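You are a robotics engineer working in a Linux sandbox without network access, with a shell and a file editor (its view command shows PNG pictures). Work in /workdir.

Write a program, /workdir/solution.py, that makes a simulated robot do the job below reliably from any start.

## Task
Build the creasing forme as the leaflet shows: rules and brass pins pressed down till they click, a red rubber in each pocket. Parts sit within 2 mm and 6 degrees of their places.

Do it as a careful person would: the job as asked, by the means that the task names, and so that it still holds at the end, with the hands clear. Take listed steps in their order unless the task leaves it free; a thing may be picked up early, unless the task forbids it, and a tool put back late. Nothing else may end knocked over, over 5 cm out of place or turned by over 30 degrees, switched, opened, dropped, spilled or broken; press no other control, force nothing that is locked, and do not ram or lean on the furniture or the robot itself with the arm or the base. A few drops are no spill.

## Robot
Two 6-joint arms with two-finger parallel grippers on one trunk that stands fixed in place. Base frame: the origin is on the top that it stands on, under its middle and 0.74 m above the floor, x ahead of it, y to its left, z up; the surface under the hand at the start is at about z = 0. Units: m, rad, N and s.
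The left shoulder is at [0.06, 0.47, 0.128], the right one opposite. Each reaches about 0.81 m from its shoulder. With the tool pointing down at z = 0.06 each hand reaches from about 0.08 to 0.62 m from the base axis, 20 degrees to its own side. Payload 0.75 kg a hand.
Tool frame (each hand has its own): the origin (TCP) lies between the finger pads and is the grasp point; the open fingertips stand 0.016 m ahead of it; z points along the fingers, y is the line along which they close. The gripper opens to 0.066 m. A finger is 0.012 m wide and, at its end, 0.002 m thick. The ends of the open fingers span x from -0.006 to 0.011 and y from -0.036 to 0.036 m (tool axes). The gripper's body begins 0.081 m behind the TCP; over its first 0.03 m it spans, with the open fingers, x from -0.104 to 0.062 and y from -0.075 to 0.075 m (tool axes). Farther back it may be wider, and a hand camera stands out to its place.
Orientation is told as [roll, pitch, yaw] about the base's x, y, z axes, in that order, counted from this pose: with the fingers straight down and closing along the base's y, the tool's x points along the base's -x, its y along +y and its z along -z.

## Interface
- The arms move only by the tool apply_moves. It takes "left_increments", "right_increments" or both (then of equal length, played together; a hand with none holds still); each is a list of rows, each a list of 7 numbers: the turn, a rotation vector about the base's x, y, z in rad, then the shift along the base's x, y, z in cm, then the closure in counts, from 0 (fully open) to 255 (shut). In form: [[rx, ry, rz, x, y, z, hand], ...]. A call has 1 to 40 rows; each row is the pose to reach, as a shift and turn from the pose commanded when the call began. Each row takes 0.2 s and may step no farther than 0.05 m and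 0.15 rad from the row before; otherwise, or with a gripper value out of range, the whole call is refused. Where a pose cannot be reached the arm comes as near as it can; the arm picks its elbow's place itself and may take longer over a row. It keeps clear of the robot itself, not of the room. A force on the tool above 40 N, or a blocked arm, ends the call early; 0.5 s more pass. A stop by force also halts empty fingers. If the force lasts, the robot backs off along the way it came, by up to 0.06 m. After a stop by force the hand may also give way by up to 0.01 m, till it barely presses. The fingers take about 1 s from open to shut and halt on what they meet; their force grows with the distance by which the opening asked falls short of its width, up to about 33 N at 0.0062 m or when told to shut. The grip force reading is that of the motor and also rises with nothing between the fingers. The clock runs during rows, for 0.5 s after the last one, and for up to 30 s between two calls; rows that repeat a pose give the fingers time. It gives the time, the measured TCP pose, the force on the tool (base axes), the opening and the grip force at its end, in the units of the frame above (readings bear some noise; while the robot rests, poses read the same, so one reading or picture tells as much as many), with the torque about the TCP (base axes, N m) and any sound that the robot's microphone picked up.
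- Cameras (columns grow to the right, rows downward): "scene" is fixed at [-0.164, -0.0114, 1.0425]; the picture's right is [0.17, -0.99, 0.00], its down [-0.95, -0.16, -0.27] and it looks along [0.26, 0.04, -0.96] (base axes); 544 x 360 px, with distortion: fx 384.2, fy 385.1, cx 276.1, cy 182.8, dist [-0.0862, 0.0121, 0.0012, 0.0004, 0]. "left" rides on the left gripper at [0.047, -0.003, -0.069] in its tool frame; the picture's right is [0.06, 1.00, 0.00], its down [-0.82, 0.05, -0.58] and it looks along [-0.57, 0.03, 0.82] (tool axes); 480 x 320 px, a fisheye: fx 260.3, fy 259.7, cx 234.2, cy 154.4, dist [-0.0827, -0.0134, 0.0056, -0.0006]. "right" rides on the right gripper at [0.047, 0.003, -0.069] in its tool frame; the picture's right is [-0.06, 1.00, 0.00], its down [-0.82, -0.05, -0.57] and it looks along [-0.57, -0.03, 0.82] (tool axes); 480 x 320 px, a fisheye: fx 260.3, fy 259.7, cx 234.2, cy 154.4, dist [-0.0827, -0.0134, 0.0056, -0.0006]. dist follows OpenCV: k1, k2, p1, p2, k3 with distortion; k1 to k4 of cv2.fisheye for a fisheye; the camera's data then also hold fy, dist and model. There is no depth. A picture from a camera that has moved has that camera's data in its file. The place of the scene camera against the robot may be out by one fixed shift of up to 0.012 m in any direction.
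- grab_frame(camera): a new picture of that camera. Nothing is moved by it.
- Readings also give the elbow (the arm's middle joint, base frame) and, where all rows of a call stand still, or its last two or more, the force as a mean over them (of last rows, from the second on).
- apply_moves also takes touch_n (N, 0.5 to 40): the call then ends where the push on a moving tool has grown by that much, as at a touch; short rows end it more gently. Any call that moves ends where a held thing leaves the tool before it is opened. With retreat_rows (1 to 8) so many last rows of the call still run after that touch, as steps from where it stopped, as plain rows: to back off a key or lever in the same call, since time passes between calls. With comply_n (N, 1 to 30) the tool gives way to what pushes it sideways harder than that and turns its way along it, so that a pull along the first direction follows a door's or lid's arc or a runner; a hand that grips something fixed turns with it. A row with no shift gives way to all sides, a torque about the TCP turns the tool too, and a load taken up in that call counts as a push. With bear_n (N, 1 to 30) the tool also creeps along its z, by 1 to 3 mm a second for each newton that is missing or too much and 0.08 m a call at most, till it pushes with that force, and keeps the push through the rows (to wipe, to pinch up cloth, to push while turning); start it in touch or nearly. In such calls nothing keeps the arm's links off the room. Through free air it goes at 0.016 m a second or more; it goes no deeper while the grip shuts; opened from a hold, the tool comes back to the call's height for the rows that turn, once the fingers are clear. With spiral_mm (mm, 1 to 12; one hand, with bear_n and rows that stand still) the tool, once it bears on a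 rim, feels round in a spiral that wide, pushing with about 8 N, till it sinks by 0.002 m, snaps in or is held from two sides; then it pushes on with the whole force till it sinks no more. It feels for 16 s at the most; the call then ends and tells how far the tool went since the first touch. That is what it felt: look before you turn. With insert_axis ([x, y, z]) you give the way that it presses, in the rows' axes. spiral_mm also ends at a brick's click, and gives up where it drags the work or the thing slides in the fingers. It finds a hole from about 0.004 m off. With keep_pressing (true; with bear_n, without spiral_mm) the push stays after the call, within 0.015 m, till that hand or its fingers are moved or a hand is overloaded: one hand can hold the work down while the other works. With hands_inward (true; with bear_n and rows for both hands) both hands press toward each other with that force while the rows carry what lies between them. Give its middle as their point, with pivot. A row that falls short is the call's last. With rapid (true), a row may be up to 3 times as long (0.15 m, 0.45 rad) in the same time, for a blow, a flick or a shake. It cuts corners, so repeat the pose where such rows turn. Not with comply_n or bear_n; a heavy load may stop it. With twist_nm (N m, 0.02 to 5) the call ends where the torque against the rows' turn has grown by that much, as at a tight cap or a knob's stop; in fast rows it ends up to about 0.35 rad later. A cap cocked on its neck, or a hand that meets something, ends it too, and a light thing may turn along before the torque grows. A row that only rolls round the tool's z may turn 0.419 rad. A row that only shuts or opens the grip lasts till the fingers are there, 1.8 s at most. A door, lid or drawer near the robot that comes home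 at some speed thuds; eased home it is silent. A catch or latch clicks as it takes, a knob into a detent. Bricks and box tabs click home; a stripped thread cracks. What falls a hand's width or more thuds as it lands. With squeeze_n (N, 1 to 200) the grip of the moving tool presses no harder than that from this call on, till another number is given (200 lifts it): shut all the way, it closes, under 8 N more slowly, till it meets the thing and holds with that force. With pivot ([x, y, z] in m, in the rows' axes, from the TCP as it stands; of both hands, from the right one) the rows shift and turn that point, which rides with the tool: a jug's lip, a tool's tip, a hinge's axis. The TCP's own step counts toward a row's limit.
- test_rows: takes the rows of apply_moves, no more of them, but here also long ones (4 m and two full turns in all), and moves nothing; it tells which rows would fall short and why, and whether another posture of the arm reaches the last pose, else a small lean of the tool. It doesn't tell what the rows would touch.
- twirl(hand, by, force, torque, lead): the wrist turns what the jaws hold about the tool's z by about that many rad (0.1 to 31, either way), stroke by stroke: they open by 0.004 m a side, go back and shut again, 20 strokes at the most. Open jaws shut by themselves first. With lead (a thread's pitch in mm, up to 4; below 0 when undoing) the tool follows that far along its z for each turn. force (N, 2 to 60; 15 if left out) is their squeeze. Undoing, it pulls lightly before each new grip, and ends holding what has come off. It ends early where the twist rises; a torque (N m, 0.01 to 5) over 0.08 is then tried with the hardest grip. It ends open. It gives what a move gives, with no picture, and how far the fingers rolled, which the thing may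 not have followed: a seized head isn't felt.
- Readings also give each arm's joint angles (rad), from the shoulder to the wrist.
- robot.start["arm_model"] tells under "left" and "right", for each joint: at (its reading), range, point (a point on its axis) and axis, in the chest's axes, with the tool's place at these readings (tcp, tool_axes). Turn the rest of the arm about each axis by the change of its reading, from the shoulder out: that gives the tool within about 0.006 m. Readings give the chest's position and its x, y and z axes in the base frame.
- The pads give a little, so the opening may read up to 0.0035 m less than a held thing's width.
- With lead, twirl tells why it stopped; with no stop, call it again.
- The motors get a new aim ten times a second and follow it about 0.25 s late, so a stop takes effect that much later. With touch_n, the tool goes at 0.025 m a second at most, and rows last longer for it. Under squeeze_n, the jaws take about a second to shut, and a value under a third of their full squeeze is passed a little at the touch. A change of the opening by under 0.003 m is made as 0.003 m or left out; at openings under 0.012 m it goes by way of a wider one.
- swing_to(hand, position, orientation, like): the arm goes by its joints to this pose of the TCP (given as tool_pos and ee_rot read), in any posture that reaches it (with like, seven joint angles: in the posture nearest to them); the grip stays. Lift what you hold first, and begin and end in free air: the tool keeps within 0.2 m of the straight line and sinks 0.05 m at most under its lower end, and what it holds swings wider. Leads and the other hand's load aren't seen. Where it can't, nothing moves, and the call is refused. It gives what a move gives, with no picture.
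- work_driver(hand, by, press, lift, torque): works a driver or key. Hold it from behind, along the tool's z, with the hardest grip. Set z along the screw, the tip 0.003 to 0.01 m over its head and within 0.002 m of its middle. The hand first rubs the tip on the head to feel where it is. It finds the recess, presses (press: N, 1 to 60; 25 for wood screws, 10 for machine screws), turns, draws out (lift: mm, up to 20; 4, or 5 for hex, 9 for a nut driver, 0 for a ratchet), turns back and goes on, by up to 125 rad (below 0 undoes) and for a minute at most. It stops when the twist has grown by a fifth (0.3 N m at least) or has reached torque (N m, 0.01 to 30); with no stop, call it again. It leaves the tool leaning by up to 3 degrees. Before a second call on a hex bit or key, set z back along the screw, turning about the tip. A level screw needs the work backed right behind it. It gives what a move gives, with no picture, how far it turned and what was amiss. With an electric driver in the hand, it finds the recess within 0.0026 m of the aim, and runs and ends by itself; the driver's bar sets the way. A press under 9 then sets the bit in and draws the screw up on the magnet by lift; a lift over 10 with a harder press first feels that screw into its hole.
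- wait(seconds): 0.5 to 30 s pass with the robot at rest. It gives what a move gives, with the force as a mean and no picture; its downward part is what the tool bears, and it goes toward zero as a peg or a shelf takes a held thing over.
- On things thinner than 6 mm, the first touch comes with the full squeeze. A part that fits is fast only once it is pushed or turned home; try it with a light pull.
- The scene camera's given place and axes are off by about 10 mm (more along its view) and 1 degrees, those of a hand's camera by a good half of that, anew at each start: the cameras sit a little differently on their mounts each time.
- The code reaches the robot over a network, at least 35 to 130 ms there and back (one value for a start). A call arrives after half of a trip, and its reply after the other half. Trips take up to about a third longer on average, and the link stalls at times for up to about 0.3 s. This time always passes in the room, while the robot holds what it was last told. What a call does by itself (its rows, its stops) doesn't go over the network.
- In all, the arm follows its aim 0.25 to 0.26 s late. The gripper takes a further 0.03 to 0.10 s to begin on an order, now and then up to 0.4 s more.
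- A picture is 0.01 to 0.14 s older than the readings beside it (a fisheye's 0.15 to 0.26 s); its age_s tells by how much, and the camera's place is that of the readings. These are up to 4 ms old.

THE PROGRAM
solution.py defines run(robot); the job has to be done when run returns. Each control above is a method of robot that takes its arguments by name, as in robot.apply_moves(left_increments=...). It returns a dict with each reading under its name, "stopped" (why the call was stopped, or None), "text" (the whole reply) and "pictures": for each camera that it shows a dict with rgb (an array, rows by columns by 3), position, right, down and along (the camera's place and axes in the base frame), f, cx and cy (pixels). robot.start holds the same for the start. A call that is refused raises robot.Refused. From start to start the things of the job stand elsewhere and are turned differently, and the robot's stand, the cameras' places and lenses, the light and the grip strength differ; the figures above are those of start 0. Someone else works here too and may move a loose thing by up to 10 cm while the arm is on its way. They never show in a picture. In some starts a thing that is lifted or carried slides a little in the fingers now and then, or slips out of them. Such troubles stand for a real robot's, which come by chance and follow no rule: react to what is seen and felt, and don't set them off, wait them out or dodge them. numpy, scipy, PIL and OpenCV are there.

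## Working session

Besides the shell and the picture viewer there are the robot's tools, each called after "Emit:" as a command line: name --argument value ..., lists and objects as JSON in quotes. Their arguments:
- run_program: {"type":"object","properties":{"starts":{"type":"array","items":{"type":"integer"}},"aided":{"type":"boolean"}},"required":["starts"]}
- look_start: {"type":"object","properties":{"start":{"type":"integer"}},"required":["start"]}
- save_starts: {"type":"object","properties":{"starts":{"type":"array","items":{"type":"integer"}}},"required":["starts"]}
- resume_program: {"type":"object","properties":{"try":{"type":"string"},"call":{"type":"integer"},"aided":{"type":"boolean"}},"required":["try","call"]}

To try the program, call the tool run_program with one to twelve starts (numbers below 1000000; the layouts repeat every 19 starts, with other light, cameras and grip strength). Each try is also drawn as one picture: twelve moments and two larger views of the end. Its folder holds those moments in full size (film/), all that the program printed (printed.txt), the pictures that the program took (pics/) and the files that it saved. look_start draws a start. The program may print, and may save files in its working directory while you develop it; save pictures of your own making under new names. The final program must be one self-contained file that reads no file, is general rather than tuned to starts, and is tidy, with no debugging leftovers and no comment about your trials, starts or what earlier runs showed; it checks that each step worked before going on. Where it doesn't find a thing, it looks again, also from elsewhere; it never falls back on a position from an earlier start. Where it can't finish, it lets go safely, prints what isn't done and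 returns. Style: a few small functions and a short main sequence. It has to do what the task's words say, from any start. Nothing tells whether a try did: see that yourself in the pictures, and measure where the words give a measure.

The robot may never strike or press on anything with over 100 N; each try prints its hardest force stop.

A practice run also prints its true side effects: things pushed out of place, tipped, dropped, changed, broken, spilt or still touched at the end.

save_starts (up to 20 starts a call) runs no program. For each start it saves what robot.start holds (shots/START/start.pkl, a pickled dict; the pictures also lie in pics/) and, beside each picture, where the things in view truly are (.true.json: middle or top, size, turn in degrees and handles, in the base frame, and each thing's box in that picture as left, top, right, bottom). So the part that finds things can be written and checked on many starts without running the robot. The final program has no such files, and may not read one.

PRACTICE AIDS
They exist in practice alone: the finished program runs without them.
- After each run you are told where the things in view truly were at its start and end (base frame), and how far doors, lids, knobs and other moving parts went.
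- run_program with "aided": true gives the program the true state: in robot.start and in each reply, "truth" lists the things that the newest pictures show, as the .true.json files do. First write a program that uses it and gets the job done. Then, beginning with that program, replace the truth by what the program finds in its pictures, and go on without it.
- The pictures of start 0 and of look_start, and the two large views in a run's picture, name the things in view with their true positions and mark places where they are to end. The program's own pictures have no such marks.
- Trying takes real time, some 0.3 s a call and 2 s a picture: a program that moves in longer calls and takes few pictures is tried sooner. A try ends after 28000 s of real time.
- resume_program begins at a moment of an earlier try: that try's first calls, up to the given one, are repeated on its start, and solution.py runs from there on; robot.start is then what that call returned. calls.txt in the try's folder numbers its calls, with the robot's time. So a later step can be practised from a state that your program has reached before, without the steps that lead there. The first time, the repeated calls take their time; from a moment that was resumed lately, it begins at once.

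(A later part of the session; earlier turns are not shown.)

View /workdir/runs/026_start5/film.png

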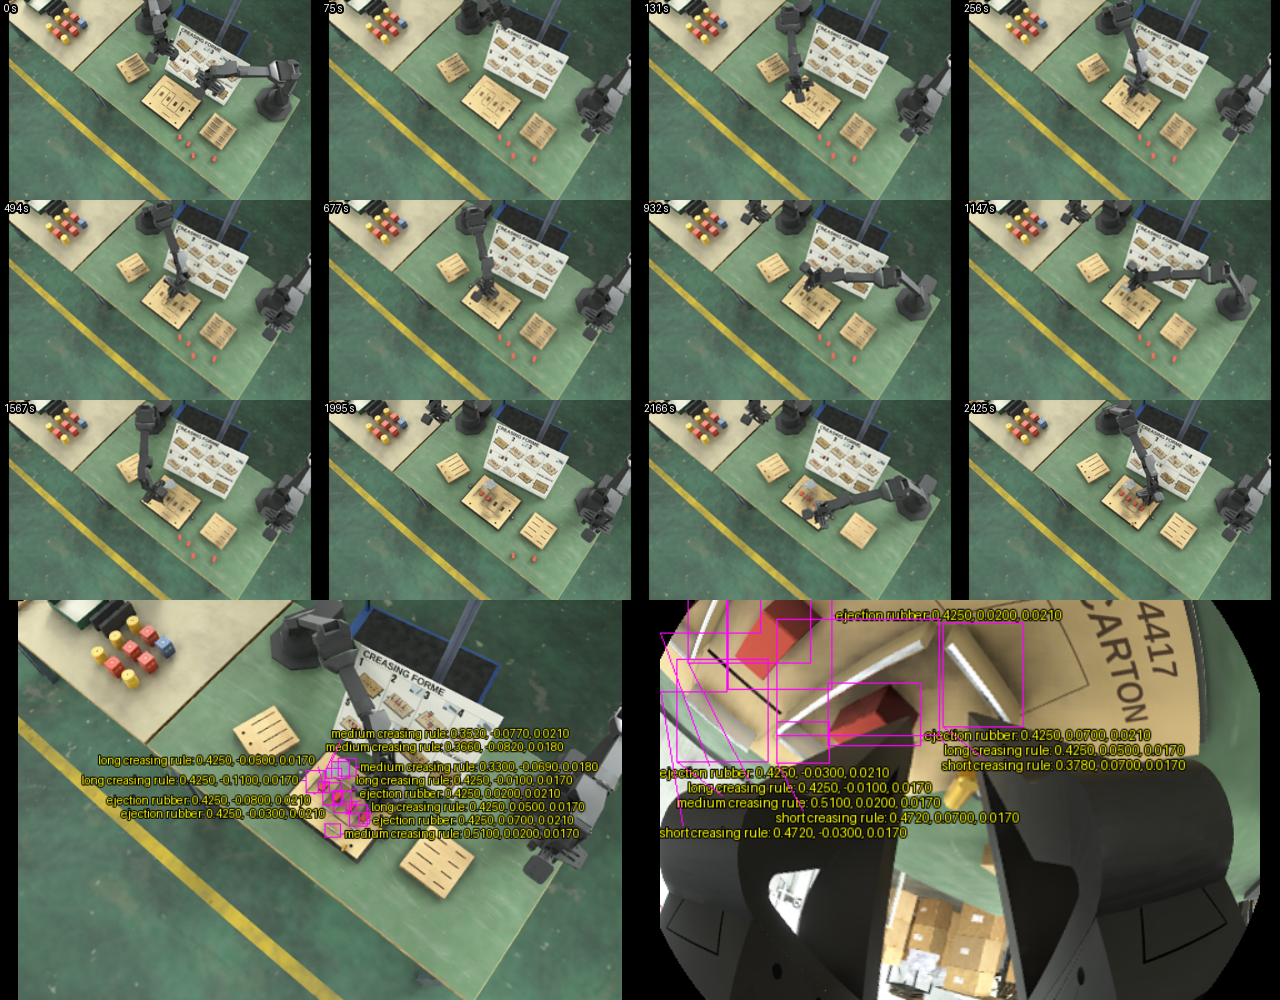

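```bash
cd /workdir && wc -l src/*.py && cat src/10_base.py src/20_things.py src/30_arm.py
```

```text
  195 src/10_base.py
  106 src/20_things.py
  197 src/30_arm.py
  227 src/40_find.py
  290 src/50_work.py
  100 src/60_main.py
 1115 total
"""Builds the creasing forme: long, medium and short rules, then rubbers, then brass pins."""
from collections import namedtuple
from itertools import product

import cv2
import numpy as np
from scipy import ndimage
from scipy.optimize import least_squares
from scipy.spatial.transform import Rotation

MM, DEG = 0.001, np.pi / 180


class Trouble(Exception):
    """A step did not work out."""


# ---------------------------------------------------------------- poses (4 x 4 matrices)

def pose(turn=(0, 0, 0), shift=(0, 0, 0)):
    T = np.eye(4)
    T[:3, :3] = Rotation.from_rotvec(turn).as_matrix()
    T[:3, 3] = shift
    return T


def at(x=0.0, y=0.0, z=0.0, yaw=0.0):
    return pose((0, 0, yaw), (x, y, z))


def from_axes(axes, origin):
    u, _, v = np.linalg.svd(np.array(axes, float).T)
    T = at(*origin)
    T[:3, :3] = u @ v
    return T


def inv(T):
    return np.linalg.inv(T)


def apply(T, points):
    return np.asarray(points) @ T[:3, :3].T + T[:3, 3]


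def gap(start, end):
    """The turn and the shift, in the outer frame, that lead from one pose to another."""
    turn = Rotation.from_matrix(end[:3, :3] @ start[:3, :3].T).as_rotvec()
    return np.r_[turn, end[:3, 3] - start[:3, 3]]


def moved(T, step):
    out = pose(step[:3]) @ T
    out[:3, 3] = T[:3, 3] + step[3:]
    return out


def yaw_of(T):
    return np.arctan2(T[1, 0], T[0, 0])


def unit(v):
    return v / (np.linalg.norm(v, axis=-1, keepdims=True) + 1e-12)


DOWN = pose((0, np.pi, 0))


# ---------------------------------------------------------------- pictures

class Picture:
    def __init__(self, data):
        self.rgb = data['rgb']
        self.pose = from_axes([data['right'], data['down'], data['along']], data['position'])
        self.focal = np.array([data['f'], data.get('fy', data['f'])])
        self.centre = np.array([data['cx'], data['cy']])
        self.dist = np.array(data.get('dist', np.zeros(5)), float)
        self.fisheye = data.get('model') == 'fisheye'
        linear = cv2.GaussianBlur((self.rgb.astype(np.float32) / 255) ** 2.2, (0, 0), 0.6)
        self.light = linear[..., 0]
        self.warmth, self.redness, self.brass = (linear @ np.float32(mix) for mix in ([1, 0, -1], [1, -1.6, 0], [1, 0, -3.5]))
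        self.free, self.share = np.ones(self.rgb.shape[:2], np.uint8), 0

    def pixels(self, points):
        """Where points, given in the camera's frame, appear."""
        k = self.dist
        if self.fisheye:
            r = np.hypot(points[..., 0], points[..., 1]) + 1e-12
            t = np.minimum(np.arctan2(r, points[..., 2]), 1.5)
            flat = points[..., :2] * (t * np.polyval([*k[3::-1], 1], t * t) / r)[..., None]
        else:
            x, y = np.moveaxis(points[..., :2] / np.maximum(points[..., 2:], 1e-3), -1, 0)
            r2 = np.minimum(x * x + y * y, 2)
            gain = np.polyval([k[4], k[1], k[0], 1], r2)
            flat = np.stack([x * gain + 2 * k[2] * x * y + k[3] * (r2 + 2 * x * x),
                             y * gain + 2 * k[3] * x * y + k[2] * (r2 + 2 * y * y)], -1)
        return flat * self.focal + self.centre

    def ground(self, pixel, height):
        """The point at this height that a pixel shows."""
        ray = np.r_[(pixel - self.centre) / self.focal, 1]
        for _ in range(30):
            ray[:2] += (pixel - self.pixels(ray)) / self.focal
        ray = self.pose[:3, :3] @ ray
        return self.pose[:3, 3] + ray * (height - self.pose[2, 3]) / min(ray[2], -1e-3)

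    def sample(self, image, pixels, outside=0.0):
        return ndimage.map_coordinates(image, [pixels[..., 1], pixels[..., 0]], order=1, cval=outside)

    def hide(self, pixels, margin=4):
        outline = [np.int32(np.clip(pixels, -2000, 2000))]
        cv2.fillPoly(self.free, outline, 0)
        cv2.polylines(self.free, outline, True, 0, 2 * margin)


# ---------------------------------------------------------------- fitting edge models
# An edge model is an array of samples: a point, the edge's direction, and the way to its brighter side.

def edge(a, b, brighter, step=3 * MM, trim=1 * MM):
    a, b = np.array(a, float), np.array(b, float)
    length = np.linalg.norm(b - a)
    count = max(1, int((length - 2 * trim) / step))
    along = trim + (np.arange(count) + 0.5) / count * (length - 2 * trim)
    return np.array([[a + unit(b - a) * s, unit(b - a), brighter] for s in along])


def rectangle(T, length, width, sign=1, step=3 * MM):
    """The rim of a dark patch in the plane z = 0 of T, or with sign -1 of a bright one."""
    corners = apply(T, np.array([[1, -1, 0], [1, 1, 0], [-1, 1, 0], [-1, -1, 0]]) * [length / 2, width / 2, 0])
    return np.vstack([edge(a, b, sign * np.cross(unit(b - a), T[:3, 2]), step)
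                      for a, b in zip(corners, np.roll(corners, -1, 0))])


def circle(T, radius, sign=1):
    angles = np.arange(20) * np.pi / 10
    out = np.c_[np.cos(angles), np.sin(angles), 0 * angles] @ T[:3, :3].T
    return np.stack([T[:3, 3] + radius * out, np.cross(T[:3, 2], out), sign * out], 1)


def outline(corners, T):
    """The outline of a bright convex body with these corners, at the pose T in the camera's frame."""
    seen = apply(T, corners)
    hull = corners[cv2.convexHull(np.float32(seen[:, :2] / seen[:, 2:]), returnPoints=False)[:, 0]]
    eye, parts = inv(T)[:3, 3], []
    for a, b in zip(hull, np.roll(hull, -1, 0)):
        across = unit(np.cross(b - a, a - eye))
        parts.append(edge(a, b, across * np.sign(across @ (corners.mean(0) - a)), 1 * MM, 0.1 * np.linalg.norm(b - a)))
    return np.vstack(parts)


def find_edges(pic, image, T, model, reach, contrast=0.012):
    """Searches across each sample for a step up in the image; gives its place, normal, and what was in view and found."""
    points = apply(T, model[:, 0])
    here = pic.pixels(points)
    along, bright = (pic.pixels(points + 1e-4 * model[:, k] @ T[:3, :3].T) - here for k in (1, 2))
    along = unit(along)
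    normal = np.c_[-along[:, 1], along[:, 0]]
    normal *= np.sign((normal * bright).sum(1))[:, None]
    offsets = np.arange(-reach - 1, reach + 1.1, 0.5)
    line = here[:, None] + normal[:, None] * offsets[:, None]
    profile = sum(pic.sample(image, line + k * along[:, None], np.nan) for k in (-1, 0, 1)) / 3
    slope, offsets = np.nan_to_num(profile[:, 2:] - profile[:, :-2]), offsets[1:-1]
    peak = (slope[:, 1:-1] >= slope[:, :-2]) & (slope[:, 1:-1] >= slope[:, 2:])
    best = 1 + np.argmax(peak * slope[:, 1:-1] * np.exp(-0.5 * (offsets[1:-1] / reach) ** 2), 1)
    a, b, c = (slope[np.arange(len(best)), best + k] for k in (-1, 0, 1))
    found = here + normal * (offsets[best] + np.clip(0.25 * (a - c) / (a - 2 * b + c - 1e-9), -0.25, 0.25))[:, None]
    in_view = pic.sample(pic.free, here) > 0
    return found, normal, in_view, in_view & (b >= a) & (b >= c) & (b > contrast) & (pic.sample(pic.free, found) > 0)


Fit = namedtuple('Fit', 'pose hits seen share')


def fit_pose(pic, image, guess, model, doubt, reaches=(8, 5, 3, 2), centre=None):
    """Pose of a model in the camera's frame. The guess is in doubt by these turns and shifts in the frame centre."""
    T, total = guess, np.zeros(6)
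    centre = at(z=0.1) if centre is None else centre
    prior = np.diag(1 / np.array(doubt) ** 2)
    for reach in reaches:
        found, normal, in_view, good = find_edges(pic, image, T, model, reach)
        for _ in range(4):
            points = apply(T, model[:, 0])
            here = pic.pixels(points)
            miss = ((here - found) * normal).sum(1)
            slope = np.stack([((pic.pixels(points + 1e-6 * e) - here) * normal).sum(1) / 1e-6 for e in centre[:3, :3].T], 1)
            J = np.c_[np.cross(apply(inv(centre), points), slope), slope]
            weight = good / (1 + (miss / (0.35 * reach)) ** 2) ** 2 / reach
            step = -np.linalg.solve(J.T @ (J * weight[:, None]) + prior, J.T @ (weight * miss) + prior @ total)
            T, total = centre @ pose(step[:3], step[3:]) @ inv(centre) @ T, total + step
    hits = good & (abs(miss) < 1)
    return Fit(T, hits, in_view.sum(), hits.sum() / max(in_view.sum(), 30))


def doubt_of(turn, shift):
    return np.r_[np.broadcast_to(turn, 3) * DEG, np.broadcast_to(shift, 3) * MM]


# ---------------------------------------------------------------- the things, as the leaflet and the racks have them

class Kind:
    """A kind of part. Its own frame has the origin in the middle of its top and x along its length."""

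    def __init__(self, name, size, proud, grip_depth, channel):
        self.name, self.channel = name, channel
        self.size, self.proud, self.grip_depth = np.array(size) * MM, proud * MM, grip_depth * MM
        self.corners = np.array([[x, y, z] for x in (-0.5, 0.5) for y in (-0.5, 0.5) for z in (0, -1)]) * self.size


LONG, MEDIUM, SHORT = RULES = [Kind(name + ' rule', (length, 3, 23), 11, 9, 'warmth')
                               for name, length in (('long', 84), ('medium', 54), ('short', 34))]
RUBBER = Kind('rubber', (28, 16, 18), 13, 8, 'redness')
PIN = Kind('brass pin', (10, 10, 23), 11, 9, 'brass')
PIN.corners = np.array([[r * np.cos(a), r * np.sin(a), -z] for a in np.arange(24) * np.pi / 12
                        for r, z in ((4.2, 0), (5, 0.8), (5, 22.2), (4.2, 23))]) * MM
BOARD_TOP, RACK_PROUD = 18 * MM, 14.4 * MM


class Seat:
    """A slot, pocket or hole: its middle on the board's top, with x along its length."""

    def __init__(self, kind, x, y, yaw=0, proud=None, full=False):
        self.kind, self.pose, self.full = kind, at(x * MM, y * MM, 0, yaw * DEG), full
        self.top = self.pose @ at(z=kind.proud if proud is None else proud)


class Board:
    """The forme or a rack. Each arm keeps its own idea of where the board's top lies."""

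    def __init__(self, name, size, seats, fixed=False):
        self.name, self.size, self.seats, self.fixed, self.pose = name, np.array(size) * MM, seats, fixed, {}

    def empty(self, kind):
        return [seat for seat in self.seats if seat.kind is kind and not seat.full]

    def place_for(self, arm):
        return self.pose.get(arm, next(iter(self.pose.values())))

    def model(self):
        parts = [rectangle(at(), *self.size, sign=-1, step=4 * MM)]
        for seat in self.seats:
            length, width, _ = seat.kind.size
            play = 0.9 * MM if seat.kind is RUBBER else 0.4 * MM
            if seat.full and seat.kind in RULES:
                parts.append(rectangle(seat.top, length, width - 0.4 * MM))
            elif not seat.full:
                parts.append(circle(seat.pose, width / 2) if seat.kind is PIN else rectangle(seat.pose, length + play, width + play))
        return np.vstack(parts)

    def fit(self, pic, guess, doubt, reaches):
        return fit_pose(pic, pic.warmth, guess, self.model(), doubt, reaches)


class LooseRubber(Board):
    """A rubber that stands on the top: a board with one seat."""

    def __init__(self):
        super().__init__('rubber', (28, 16), [Seat(RUBBER, 0, 0, proud=0, full=True)])

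    def fit(self, pic, guess, doubt, reaches):
        return fit_outline(pic, RUBBER, guess, doubt * [0.2, 0.2, 4, 1, 1, 0.3], reaches)


def fit_outline(pic, kind, guess, doubt, reaches, pivot=at()):
    for reach in (reaches, reaches[-2:]):
        fit = fit_pose(pic, getattr(pic, kind.channel), guess, outline(kind.corners, guess), doubt, reach, guess @ pivot)
        guess = fit.pose
    return fit


def make_boards():
    forme = Board('forme', (270, 216),
                  [Seat(LONG, x, 0, 90) for x in (60, 0, -40, -100)]
                  + [Seat(MEDIUM, x, y) for x, y in ((-70, 85), (-70, 47), (30, -85), (30, -47))]
                  + [Seat(SHORT, x, y) for x in (-20, 80) for y in (47, -47)]
                  + [Seat(RUBBER, x, 0, 90) for x in (-70, -20, 30, 80)]
                  + [Seat(PIN, x, y) for x, y in ((119, 18), (100, -88), (-85, -88))], fixed=True)
    rows = (-54, -18, 18, 54)
    long_rack = Board('rack of long rules', (149, 149), [Seat(LONG, x, 22, 90, RACK_PROUD, True) for x in rows]
                      + [Seat(PIN, x, -54, 0, RACK_PROUD, True) for x in (-45, 0, 45)])
    short_rack = Board('rack of short rules', (149, 149),
                       [Seat(kind, x, y, 0, RACK_PROUD, True) for kind, x in ((MEDIUM, -32), (SHORT, 42)) for y in rows])
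    return forme, [long_rack, short_rack]


# Outer, end and inner edge of a finger (tool frame, y from its pad), each with the way off the finger.
FINGER = np.array([[[6.3, 2.2, 15], [11.45, 14.45, -12], [0, 1000, 0]],
                   [[5, -0.2, 16], [-4, -0.1, 16.35], [0, -1000, 0]],
                   [[-5.6, 0.3, 12], [-22.9, 5.15, -35], [0, -1000, 0]]]) * MM
FINGERTIP = 16 * MM
HAND = np.array([[x, y, -81] for x in (-104, 62) for y in (-75, 75)]) * MM


def finger_model(opening):
    return np.vstack([edge((a + [0, opening / 2, 0]) * mirror, (b + [0, opening / 2, 0]) * mirror, off * mirror, 1 * MM, 0)
                      for mirror in np.array([[1, 1, 1], [1, -1, 1]]) for a, b, off in FINGER])


def finger_outline(opening, side):
    corners = np.array([[16, 90, -26], [16, 25, -25], [6.3, 0, 17], [-5, 0, 17], [-40, 9, -70], [-40, 90, -70]]) * MM
    corners = (corners + [0, opening / 2, 0]) * [1, side, 1]
    return np.vstack([np.linspace(a, b, 8) for a, b in zip(corners, np.roll(corners, -1, 0))])


# ---------------------------------------------------------------- an arm

JOINTS = [0, 1, 3, 4, 5, 6]
STIFFNESS = np.array([43, 265, 227, 10, 37, 10])
SLACK = np.array([0.3, 2.5, 0.5, 0.3, 0.3, 0.3]) / 1000
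FULL_OPENING = 66 * MM
STRETCHED = 0.55


def detour(points, centre, room):
    """Bends a line of points so that it keeps this much room round an upright obstacle, as far as its ends allow."""
    out = (points - centre) * [1, 1, 0]
    distance, along = np.linalg.norm(out, axis=1), np.linalg.norm(points - points[0], axis=1)
    wanted = np.minimum(room, np.minimum(distance[0] + along, distance[-1] + along[::-1]))
    return points + unit(out) * np.maximum(wanted - distance, 0)[:, None]


class Arm:
    """Moves one arm and sees with its camera. Poses are true ones: the readings, corrected by what the camera saw."""

    def __init__(self, robot, side):
        model, chest = robot.start['arm_model'][side], np.array(robot.start['chest position'])
        self.robot, self.side, self.other, self.parked = robot, side, None, False
        self.grip, self.load, self.held, self.heard, self.failed_at = 0, None, None, '', []
        self.home, self.range = np.array(model['at'])[JOINTS], np.array(model['range'])[JOINTS]
        self.axes, self.points = unit(np.array(model['axis'])[JOINTS]), np.array(model['point'])[JOINTS] + chest
        self.home_tool = from_axes(model['tool_axes'], model['tcp'] + chest)
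        self.shoulder = self.points[1]
        self.offsets, self.way = np.zeros(6), np.zeros(6)
        self.read(robot.start)
        self.settle()
        self.camera = inv(self.forward(self.joints)) @ Picture(robot.start['pictures'][side]).pose

    def read(self, reply):
        self.reply = reply
        self.joints = np.array(reply[self.side + '_joint angles'])[JOINTS]
        self.opening = reply[self.side + '_opening']
        self.heard += str(reply.get('heard', ''))

    @property
    def clicked(self):
        return self.heard.rfind('snap') > self.heard.rfind('pop')

    def forward(self, joints, jacobian=False):
        T, axes, points = np.eye(4), [], []
        turns = Rotation.from_rotvec(self.axes * (joints - self.home)[:, None]).as_matrix()
        for axis, point, turn in zip(self.axes, self.points, turns):
            axes.append(T[:3, :3] @ axis)
            points.append(apply(T, point))
            T[:3, 3] += T[:3, :3] @ (point - turn @ point)
            T[:3, :3] = T[:3, :3] @ turn
        T = T @ self.home_tool
        return (T, np.hstack([axes, np.cross(axes, T[:3, 3] - points)]).T) if jacobian else T

    @property
    def tool(self):
        return self.forward(self.joints + self.offsets)

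    def heading(self, point):
        """The yaw at which the hand's camera looks away from the shoulder."""
        return np.arctan2(*(point[:2] - self.shoulder[:2])[::-1])

    def solve(self, target, seed=None):
        """The joint readings that truly put the tool at the target, elbow up; None if there are none."""
        if seed is None:
            bearing = self.heading(target[:3, 3])
            roll = (yaw_of(target @ DOWN) - bearing + np.pi) % (2 * np.pi) - np.pi
            waist = self.home[0] + self.axes[0, 2] * (bearing - self.heading(self.points[4]))
            seed = np.array([waist, 0.3, 1.6, 0, 1.2, np.sign(self.axes[5, 2]) * roll])
        joints = seed + self.offsets
        for _ in range(20):
            T, J = self.forward(joints, True)
            error = gap(T, target)
            if abs(error).max() < 1e-5:
                joints = joints - self.offsets
                return joints if (abs(joints - self.range.mean(1)) < np.diff(self.range)[:, 0] / 2 - 0.04).all() else None
            step = np.linalg.solve(J.T @ J + 1e-6 * np.eye(6), J.T @ error)
            joints = joints + step / max(1, abs(step).max() / 0.4)
        return None

    def crowding(self, T):
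        """By how much the hand, at this tool pose, is too near its arm's base or the camera pole."""
        low, high, middle, front = apply(T, np.array([[0, 0, -55], [0, 0, -200], [0, 0, -90], [-100, 0, -95]]) * MM)[:, :2]
        base = min(np.linalg.norm(point - self.shoulder[:2]) for point in (low, high))
        behind_pole = 0.09 - middle[0] if middle[1] * self.shoulder[1] < 0 else 0
        return max(0, 0.175 - base, 0.11 - np.linalg.norm(middle), 0.05 - np.linalg.norm(front), behind_pole)

    def command(self, joints, wrench=np.zeros(6)):
        """The aim that brings the soft joints to these angles against sag and friction, and exerts a wrench there."""
        T, J = self.forward(joints + self.offsets, True)
        reach = np.linalg.norm((T[:3, 3] - self.shoulder)[:2])
        sag = np.array([0, 3 - 60 * reach, -7, 0, 0, 0]) / 1000
        play = np.array([2, 8 + 25 * reach, 5.8, 2.2, 2.7, 3.5]) / 1000
        return joints + sag + self.way * play + J.T @ wrench / STIFFNESS

    def settle(self):
        """In free air: takes the place that the arm has reached as the one it was sent to."""
        self.want, self.turned, self.aim = self.joints, self.joints, self.command(self.joints)

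    def play(self, path, wrenches=None, rest=2, **options):
        """Leads the joints through a list of angles and lets them come to rest."""
        aims = [self.aim]
        for joints, wrench in zip(path, wrenches or np.zeros((len(path), 6))):
            before = self.way[1]
            self.turned = np.where(self.way * (joints - self.turned) > 0, joints, self.turned)
            self.way = np.where(abs(joints - self.turned) > SLACK, np.sign(joints - self.turned), self.way)
            if self.way[1] != before:
                aims.append(self.command(self.want, wrench))
            self.want = joints
            aims.append(self.command(joints, wrench))
        poses = [self.forward(self.aim)]
        for a, b in zip(aims, aims[1:]):
            step = gap(self.forward(a), self.forward(b))
            count = 1 + int(max(np.linalg.norm(step[:3]) / 0.145, np.linalg.norm(step[3:]) / 0.048))
            poses += [self.forward(q) for q in np.linspace(a, b, count + 1)[1:]]
        poses, self.aim = poses + poses[-1:] * rest, aims[-1]
        for first in range(0, len(poses) - 1, 40):
            rows = [[*(gap(poses[first], T) * [1, 1, 1, 100, 100, 100]).tolist(), self.grip] for T in poses[first + 1:first + 41]]
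            self.read(self.robot.apply_moves(**{self.side + '_increments': rows}, **options))
            if brief(self): say('    *', self.reply['clock'], brief(self))
            if self.reply['stopped'] or 'out of reach' in self.reply['text']:
                self.way = np.zeros(6)
                self.settle()
                raise Trouble(self.reply['stopped'] or 'the arm fell short')

    def follow(self, targets, forces=None, point=None, steady=False, **options):
        """Leads the tool through poses, pushing with these forces at a point. The shoulder, which sticks the most, is not
        turned back for a small step, or if steady, not turned at all: the tool leans a little about the point instead."""
        path, wrenches = [self.want], []
        for target, force in zip(targets, np.zeros((len(targets), 3)) if forces is None else forces):
            joints, lever = self.solve(target, path[-1]), np.zeros(3) if point is None else point - target[:3, 3]
            if joints is None:
                raise Trouble('a pose is out of reach')
            back = path[-1][1] - joints[1]
            if steady or 0 < back * self.way[1] < 0.012:
                J = self.forward(joints + self.offsets, True)[1]
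                lean = np.linalg.solve(J, np.r_[J[:3, 1], np.cross(lever, J[:3, 1])])
                joints = joints + lean * back / lean[1]
            path.append(joints)
            wrenches.append(np.r_[np.cross(lever, force), force])
        self.play(path[1:], wrenches, **options)

    def go(self, target, step=35 * MM, **options):
        """Goes on a straight line to a pose in free air."""
        start = self.forward(self.want + self.offsets)
        way = gap(start, target)
        count = 1 + int(max(np.linalg.norm(way[:3]) / 0.13, np.linalg.norm(way[3:]) / step))
        self.follow([moved(start, way * (k + 1) / count) for k in range(count)], **options)
        self.settle()

    def travel(self, target, parking=False):
        """Goes to a pose above the work, whichever way round the wrist has to turn, once the other arm is away."""
        goal, self.parked = self.solve(target), parking
        if goal is None:
            raise Trouble('a pose is out of reach')
        if not parking:
            self.other.park()
        start = self.forward(self.want + self.offsets)[:3, 3]
        count = 1 + int(max(np.linalg.norm(target[:3, 3] - start) / (42 * MM), np.linalg.norm(gap(self.tool, target)[:3]) / 0.13,
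                            abs(goal - self.want)[5] / 0.2))
        path, points = [], detour(detour(np.linspace(start, target[:3, 3], count + 1), self.shoulder, 0.21), np.zeros(3), 0.16)
        for joints, point in zip(np.linspace(self.want, goal, count + 1)[1:], points[1:]):
            T = self.forward(joints + self.offsets)
            T[:3, 3] = point
            straight = self.solve(T, joints)
            path.append(joints if straight is None else straight)
        self.play(path)
        self.settle()

    def rise(self, height):
        """Goes straight up, at first slowly, from where the tool is."""
        start = self.tool
        self.settle()
        self.follow([at(z=z) @ start for z in (2 * MM, 6 * MM, 11 * MM, 17 * MM, height)], rest=0)
        self.settle()

    def park(self):
        if not self.parked:
            point = self.shoulder + [0.25, 0, 0.11]
            self.travel(at(*point) @ DOWN, parking=True)

    def open_to(self, width):
        """Sets the opening for the moves to come."""
        self.grip = int(round(255 * (1 - width / FULL_OPENING)))

    def look(self, masked=True):
        reply = self.robot.grab_frame(camera=self.side)
        self.heard += str(reply.get('heard', ''))
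        pic = Picture(reply['pictures'][self.side])
        rows, columns = np.indices(pic.free.shape)
        pic.free[np.hypot(columns - pic.centre[0], rows - pic.centre[1]) > 0.88 * pic.focal[0]] = 0
        for side in (1, -1) * masked:
            pic.hide(pic.pixels(apply(inv(self.camera), finger_outline(self.opening, side))), 3)
        pic.pose = self.tool @ self.camera
        return pic
```

```bash
cd /workdir && cat src/40_find.py
```

```text
# ---------------------------------------------------------------- finding things

CELL = 3 * MM
GRID = np.stack(np.meshgrid(np.arange(-0.15, 0.75, CELL), np.arange(-0.6, 0.6, CELL), 0), -1)[:, :, 0]
WIDE, NEAR = (16, 12, 8, 5, 3, 2), (8, 5, 3, 2)


def colours(pic):
    r, g, b = np.moveaxis(cv2.GaussianBlur(pic.rgb, (0, 0), 0.7).astype(np.float32) + 4, -1, 0)
    wood = (r > 1.06 * g) & (r < 1.6 * g) & (r > 1.25 * b) & (r > 70) & (b > 0.3 * r)
    green = (g > 1.06 * r) & (g > 1.04 * b)
    red = (r > 1.7 * g) & (r > 1.7 * b) & (r > 50)
    return [(mask & (pic.free > 0)).astype(np.float32) for mask in (wood, green, red)]


def spot_boards(pic, size, avoid=()):
    """Rough poses, best first, of wooden rectangles of this size on the green top."""
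    pixels = pic.pixels(apply(inv(pic.pose) @ at(z=BOARD_TOP), GRID))
    wood, green = (pic.sample(mask, pixels) for mask in colours(pic)[:2])
    half = int(np.hypot(*size) / 2 / CELL) + 8
    u, v = np.meshgrid(*[np.arange(-half, half + 1) * CELL] * 2)
    yaws, scores = np.arange(0, 90 if size[0] == size[1] else 180, 3) * DEG, []
    for a in yaws:
        out = np.maximum(abs(u * np.cos(a) + v * np.sin(a)) - size[0] / 2, abs(v * np.cos(a) - u * np.sin(a)) - size[1] / 2)
        body, rim, ring = (m / m.sum() for m in (out < 0, (out < 0) & (out > -15 * MM), (out > 3 * MM) & (out < 20 * MM)))
        scores.append(cv2.filter2D(wood, -1, (body + rim) / 2 - ring, borderType=cv2.BORDER_CONSTANT)
                      - cv2.filter2D(green, -1, (body + rim) / 2, borderType=cv2.BORDER_CONSTANT))
    scores, found = np.array(scores), []
    for board in avoid:
        inside = abs(apply(inv(board.place_for(None)), GRID)[..., :2]) < board.size / 2 + 40 * MM
        scores[:, inside.all(-1)] = -1
    while len(found) < 3 and scores.max() > 0.25:
        a, i, j = np.unravel_index(scores.argmax(), scores.shape)
        found.append(at(*GRID[i, j, :2], BOARD_TOP, yaws[a]))
        scores[:, np.linalg.norm(GRID - GRID[i, j], axis=-1) < 0.12] = -1
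    return found


def spot_rubbers(pic):
    """Rough poses of red things of a rubber's size that stand on the green top."""
    _, green, red = colours(pic)
    count, labels, stats, centres = cv2.connectedComponentsWithStats(np.uint8(red))
    found = []
    for k in range(1, count):
        point = pic.ground(centres[k], RUBBER.size[2] / 2)
        area = stats[k, cv2.CC_STAT_AREA] * (np.linalg.norm(point - pic.pose[:3, 3]) / pic.focal[0]) ** 2
        ring = circle(at(*point[:2]), 35 * MM)[:, 0]
        if 200 < area / MM ** 2 < 1300 and pic.sample(green, pic.pixels(apply(inv(pic.pose), ring))).mean() > 0.3:
            found.append(at(*point[:2], RUBBER.size[2]))
    return found


def filled(pic, T, seat):
    """How much of a seat's part shows, by its colour, where its top belongs; None if that is out of view."""
    length, width, _ = seat.kind.size
    probes = np.array([[[x, y, 0] for y in (-1 * MM, 0, 1 * MM, -width - 5 * MM, width + 5 * MM)] for x in np.linspace(-0.4, 0.4, 9) * length])
    pixels = pic.pixels(apply(T @ seat.top, probes))
    r, g, b = (pic.sample(channel, pixels) + 4 for channel in np.moveaxis(np.float32(pic.rgb), -1, 0))
    tint = (r - b) / (r + b)
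    if seat.kind is RUBBER:
        match = r[:, 1] > 1.6 * g[:, 1]
    elif seat.kind is PIN:
        match = (tint[:, :3].max(1) > tint[:, 3:].min(1) + 0.12) & (r[:, 1] > 0.3 * r[:, 3:].max(1))
    else:
        match = (tint[:, :3].min(1) < 0.6 * tint[:, 3:].max(1)) & (r[:, :3].min(1) > 0.3 * r[:, 3:].min(1))
    in_view = pic.sample(pic.free, pixels[:, 1]) > 0
    return match[in_view].mean() if in_view.sum() > 2 else None


def agreement(pic, T, board):
    """How well the picture bears out which seats of a board are full."""
    shown = [(filled(pic, T, seat), seat.full) for seat in board.seats]
    return np.mean([0.5] + [share if full else 1 - share for share, full in shown if share is not None])


def most_hits(fits):
    return max(fits, key=lambda fit: fit.hits.sum())


def nearby(T, step):
    return [at(x * step, y * step) @ T for x, y in ((0, 0), (1, 1), (1, -1), (-1, 1), (-1, -1))]


def viewpoint(arm, point, distance, turn=0.0, slant=22 * DEG):
    """A reachable tool pose from which the camera sees the point at this slant to the fingers' direction."""
    back = at(*distance * np.array([np.sin(slant), 0, -np.cos(slant)]) - arm.camera[:3, 3])
    views = {lean: at(*point, arm.heading(point)) @ pose((0, -lean * DEG, 0)) @ at(yaw=turn) @ DOWN @ back for lean in range(-45, 41, 5)}
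    for lean in sorted(views, key=lambda lean: abs(lean + 10) + 5 * arm.crowding(views[lean]) / MM):
        joints = arm.solve(views[lean])
        if joints is not None and joints[2] > STRETCHED:
            return views[lean]
    raise Trouble('no view of a thing is within reach')


def nearest_arm(arms, T):
    return min(arms, key=lambda arm: np.linalg.norm(arm.shoulder - T[:3, 3]))


def look_around(arms):
    """Pictures of the top: the scene camera's, then the hands' from several places."""
    for arm in arms:
        arm.park()
    yield Picture(arms[0].robot.grab_frame(camera='scene')['pictures']['scene'])
    for spots in (((75, 0.28), (35, 0.3)), ((60, 0.5), (25, 0.52), (-5, 0.45), (0, 0.22))):
        for arm in arms:
            arm.open_to(FULL_OPENING)
            for bearing, reach in spots:
                turned = at(*arm.shoulder[:2], 0, -np.sign(arm.shoulder[1]) * bearing * DEG)
                arm.travel(viewpoint(arm, apply(turned, [reach, 0, 0]), 0.32))
                yield arm.look()


def search(arms, name, spot, confirm):
    """Looks around until a closer look confirms something spotted."""
    for pic in look_around(arms):
        for rough in spot(pic):
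            try:
                return confirm(nearest_arm(arms, rough), rough)
            except Trouble as trouble:
                say('   not', name, trouble)
    raise Trouble(f'the {name} was not found')


def levelled(T):
    return at(*T[:2, 3], BOARD_TOP, yaw_of(T))


def identify(pic, boards, rough):
    """The board that fits the picture best near a rough place, and its fit."""
    size = boards[0].size
    spots = [T for T in spot_boards(pic, size) if np.linalg.norm(gap(T, rough)[3:]) < 0.15]
    turns = np.arange(0, 360, 90 if size[0] == size[1] else 180) * DEG
    guesses = [inv(pic.pose) @ T @ at(yaw=turn) for spot in spots[:1] + [rough] for T in nearby(spot, 9 * MM) for turn in turns]
    fits = [(board, board.fit(pic, guess, doubt_of(5, 30), WIDE)) for board in boards for guess in guesses]
    return max(fits, key=lambda pair: pair[1].hits.sum() * agreement(pic, pair[1].pose, pair[0]))


def survey(arm, boards, rough, least=0.45):
    """Looks at a place from above; gives which of the boards lies there, having found its pose."""
    arm.open_to(FULL_OPENING)
    arm.travel(viewpoint(arm, rough[:3, 3], 0.27, slant=26 * DEG))
    pic = arm.look()
    board, fit = identify(pic, boards, rough)
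    if fit.share < least:
        rough = levelled(pic.pose @ fit.pose)
        pic.pose = rough @ inv(fit.pose)
        board, fit = identify(pic, boards, rough)
    say('survey', board.name, fit.hits.sum(), '%.2f %.2f' % (fit.share, agreement(pic, fit.pose, board)), show(gap(at(), arm.tool @ arm.camera @ fit.pose)))
    if fit.share < least or agreement(pic, fit.pose, board) < 0.6:
        raise Trouble(f'the {board.name} is not where it seemed to be')
    board.pose[arm] = arm.tool @ arm.camera @ fit.pose
    return board


def survey_rubber(arm, rough):
    arm.open_to(40 * MM)
    arm.travel(viewpoint(arm, rough[:3, 3], 0.21))
    pic, rubber = arm.look(), LooseRubber()
    for spot in sorted(spot_rubbers(pic), key=lambda T: np.linalg.norm(gap(T, rough)[3:])):
        fit = most_hits(rubber.fit(pic, inv(pic.pose) @ spot @ at(yaw=yaw), doubt_of(3, 6), NEAR) for yaw in np.arange(0, 180, 20) * DEG)
        say('rubber', fit.hits.sum(), round(fit.share, 2), show(gap(at(), pic.pose @ fit.pose)))
        if fit.share > 0.55:
            rubber.pose[arm] = pic.pose @ fit.pose
            return rubber
    raise Trouble('no rubber is where one seemed to be')


def sight(arm, board, wide=False):
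    """Brings the arm's idea of a board's pose up to date from one picture."""
    pic, guess = arm.look(), board.place_for(arm)
    free = pic.free.copy()
    if arm.load:
        pic.hide(cv2.convexHull(np.float32(pic.pixels(apply(inv(arm.camera) @ arm.held, arm.load.corners)))), 2)
    fit = board.fit(pic, inv(pic.pose) @ guess, doubt_of(1, 3), NEAR)
    if wide and fit.share < 0.8:
        other = most_hits(board.fit(pic, inv(pic.pose) @ T, doubt_of(2, 15), WIDE) for T in nearby(guess, 8 * MM))
        fit = other if other.hits.sum() > 1.15 * fit.hits.sum() else fit
    note(what='sight', pic=pic.pose, fit=fit, board=board.name, camera=arm.camera, full=[s.full for s in board.seats], held=arm.held, load=arm.load and arm.load.name)
    say('      sight', board.name, fit.hits.sum(), '%.2f' % fit.share, show(gap(arm.tool, guess @ inv(fit.pose) @ inv(arm.camera))))
    if fit.share < 0.45 and not board.fixed and (wide or fit.seen > 60):
        raise Trouble(f'the {board.name} was not seen')
    board.pose[arm], pic.free, pic.share = pic.pose @ fit.pose if fit.share > 0.45 else guess, free, fit.share
    return pic


def find_camera(arm):
    """Finds the camera's place on the gripper from how it sees the fingers."""
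    pic, model = arm.look(masked=False), finger_model(arm.opening)
    guesses = [at(x * MM, y * MM, z * MM) @ inv(arm.camera) for x, y in product(range(-10, 11, 5), repeat=2) for z in (-7, 0, 7)]
    fit = most_hits(fit_pose(pic, pic.light, T, model, doubt_of(0.6, 8), WIDE) for T in guesses)
    say('fingers', fit.hits.sum(), fit.share, show(gap(arm.camera, inv(fit.pose))))
    if fit.share < 0.78:
        raise Trouble('the fingers were not seen')
    arm.camera = inv(fit.pose)


def find_offsets(arm, forme, views):
    """Finds the joints' offsets with which all views, each joint angles and a pose seen, show one level forme."""
    def misses(v):
        errors = [gap(arm.forward(q + v[:6]), at(v[6], v[7], BOARD_TOP, v[8]) @ inv(T) @ inv(arm.camera)) for q, T in views]
        return np.r_[(errors / doubt_of(0.2, 1)).ravel(), v[:6] / (3 * DEG)]

    start = forme.pose[arm]
    best = least_squares(misses, np.r_[arm.offsets, start[:2, 3], yaw_of(start)], loss='soft_l1').x
    say('offsets', np.degrees(best[:6]), best[6:8] * 1000, np.degrees(best[8]), abs(misses(best)[:-6].reshape(-1, 6)).max(0))
    arm.offsets, forme.pose[arm] = best[:6], at(best[6], best[7], BOARD_TOP, best[8])


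def calibrate(arm, forme, rough):
    """Gets to know an arm and its camera from several views of the forme."""
    survey(arm, [forme], rough, 0.8)
    views = [(arm.joints, inv(arm.tool @ arm.camera) @ forme.pose[arm])]
    arm.open_to(40 * MM)
    for count, (turn, distance, shift) in enumerate(((0, 0.18, 0.03), (-50, 0.2, 0.06), (50, 0.2, 0.06), (0, 0.2, 0.12))):
        find_offsets(arm, forme, views)
        middle = forme.pose[arm][:3, 3]
        arm.go(viewpoint(arm, middle + shift * unit(arm.shoulder - middle) * [1, 1, 0], distance, turn * DEG, 10 * DEG))
        if not count:
            find_camera(arm)
            find_offsets(arm, forme, views)
        if sight(arm, forme, wide=True).share > 0.8:
            views.append((arm.joints, inv(arm.tool @ arm.camera) @ forme.pose[arm]))
    if len(views) < 4:
        raise Trouble('the forme was not seen well')
    find_offsets(arm, forme, views)
```

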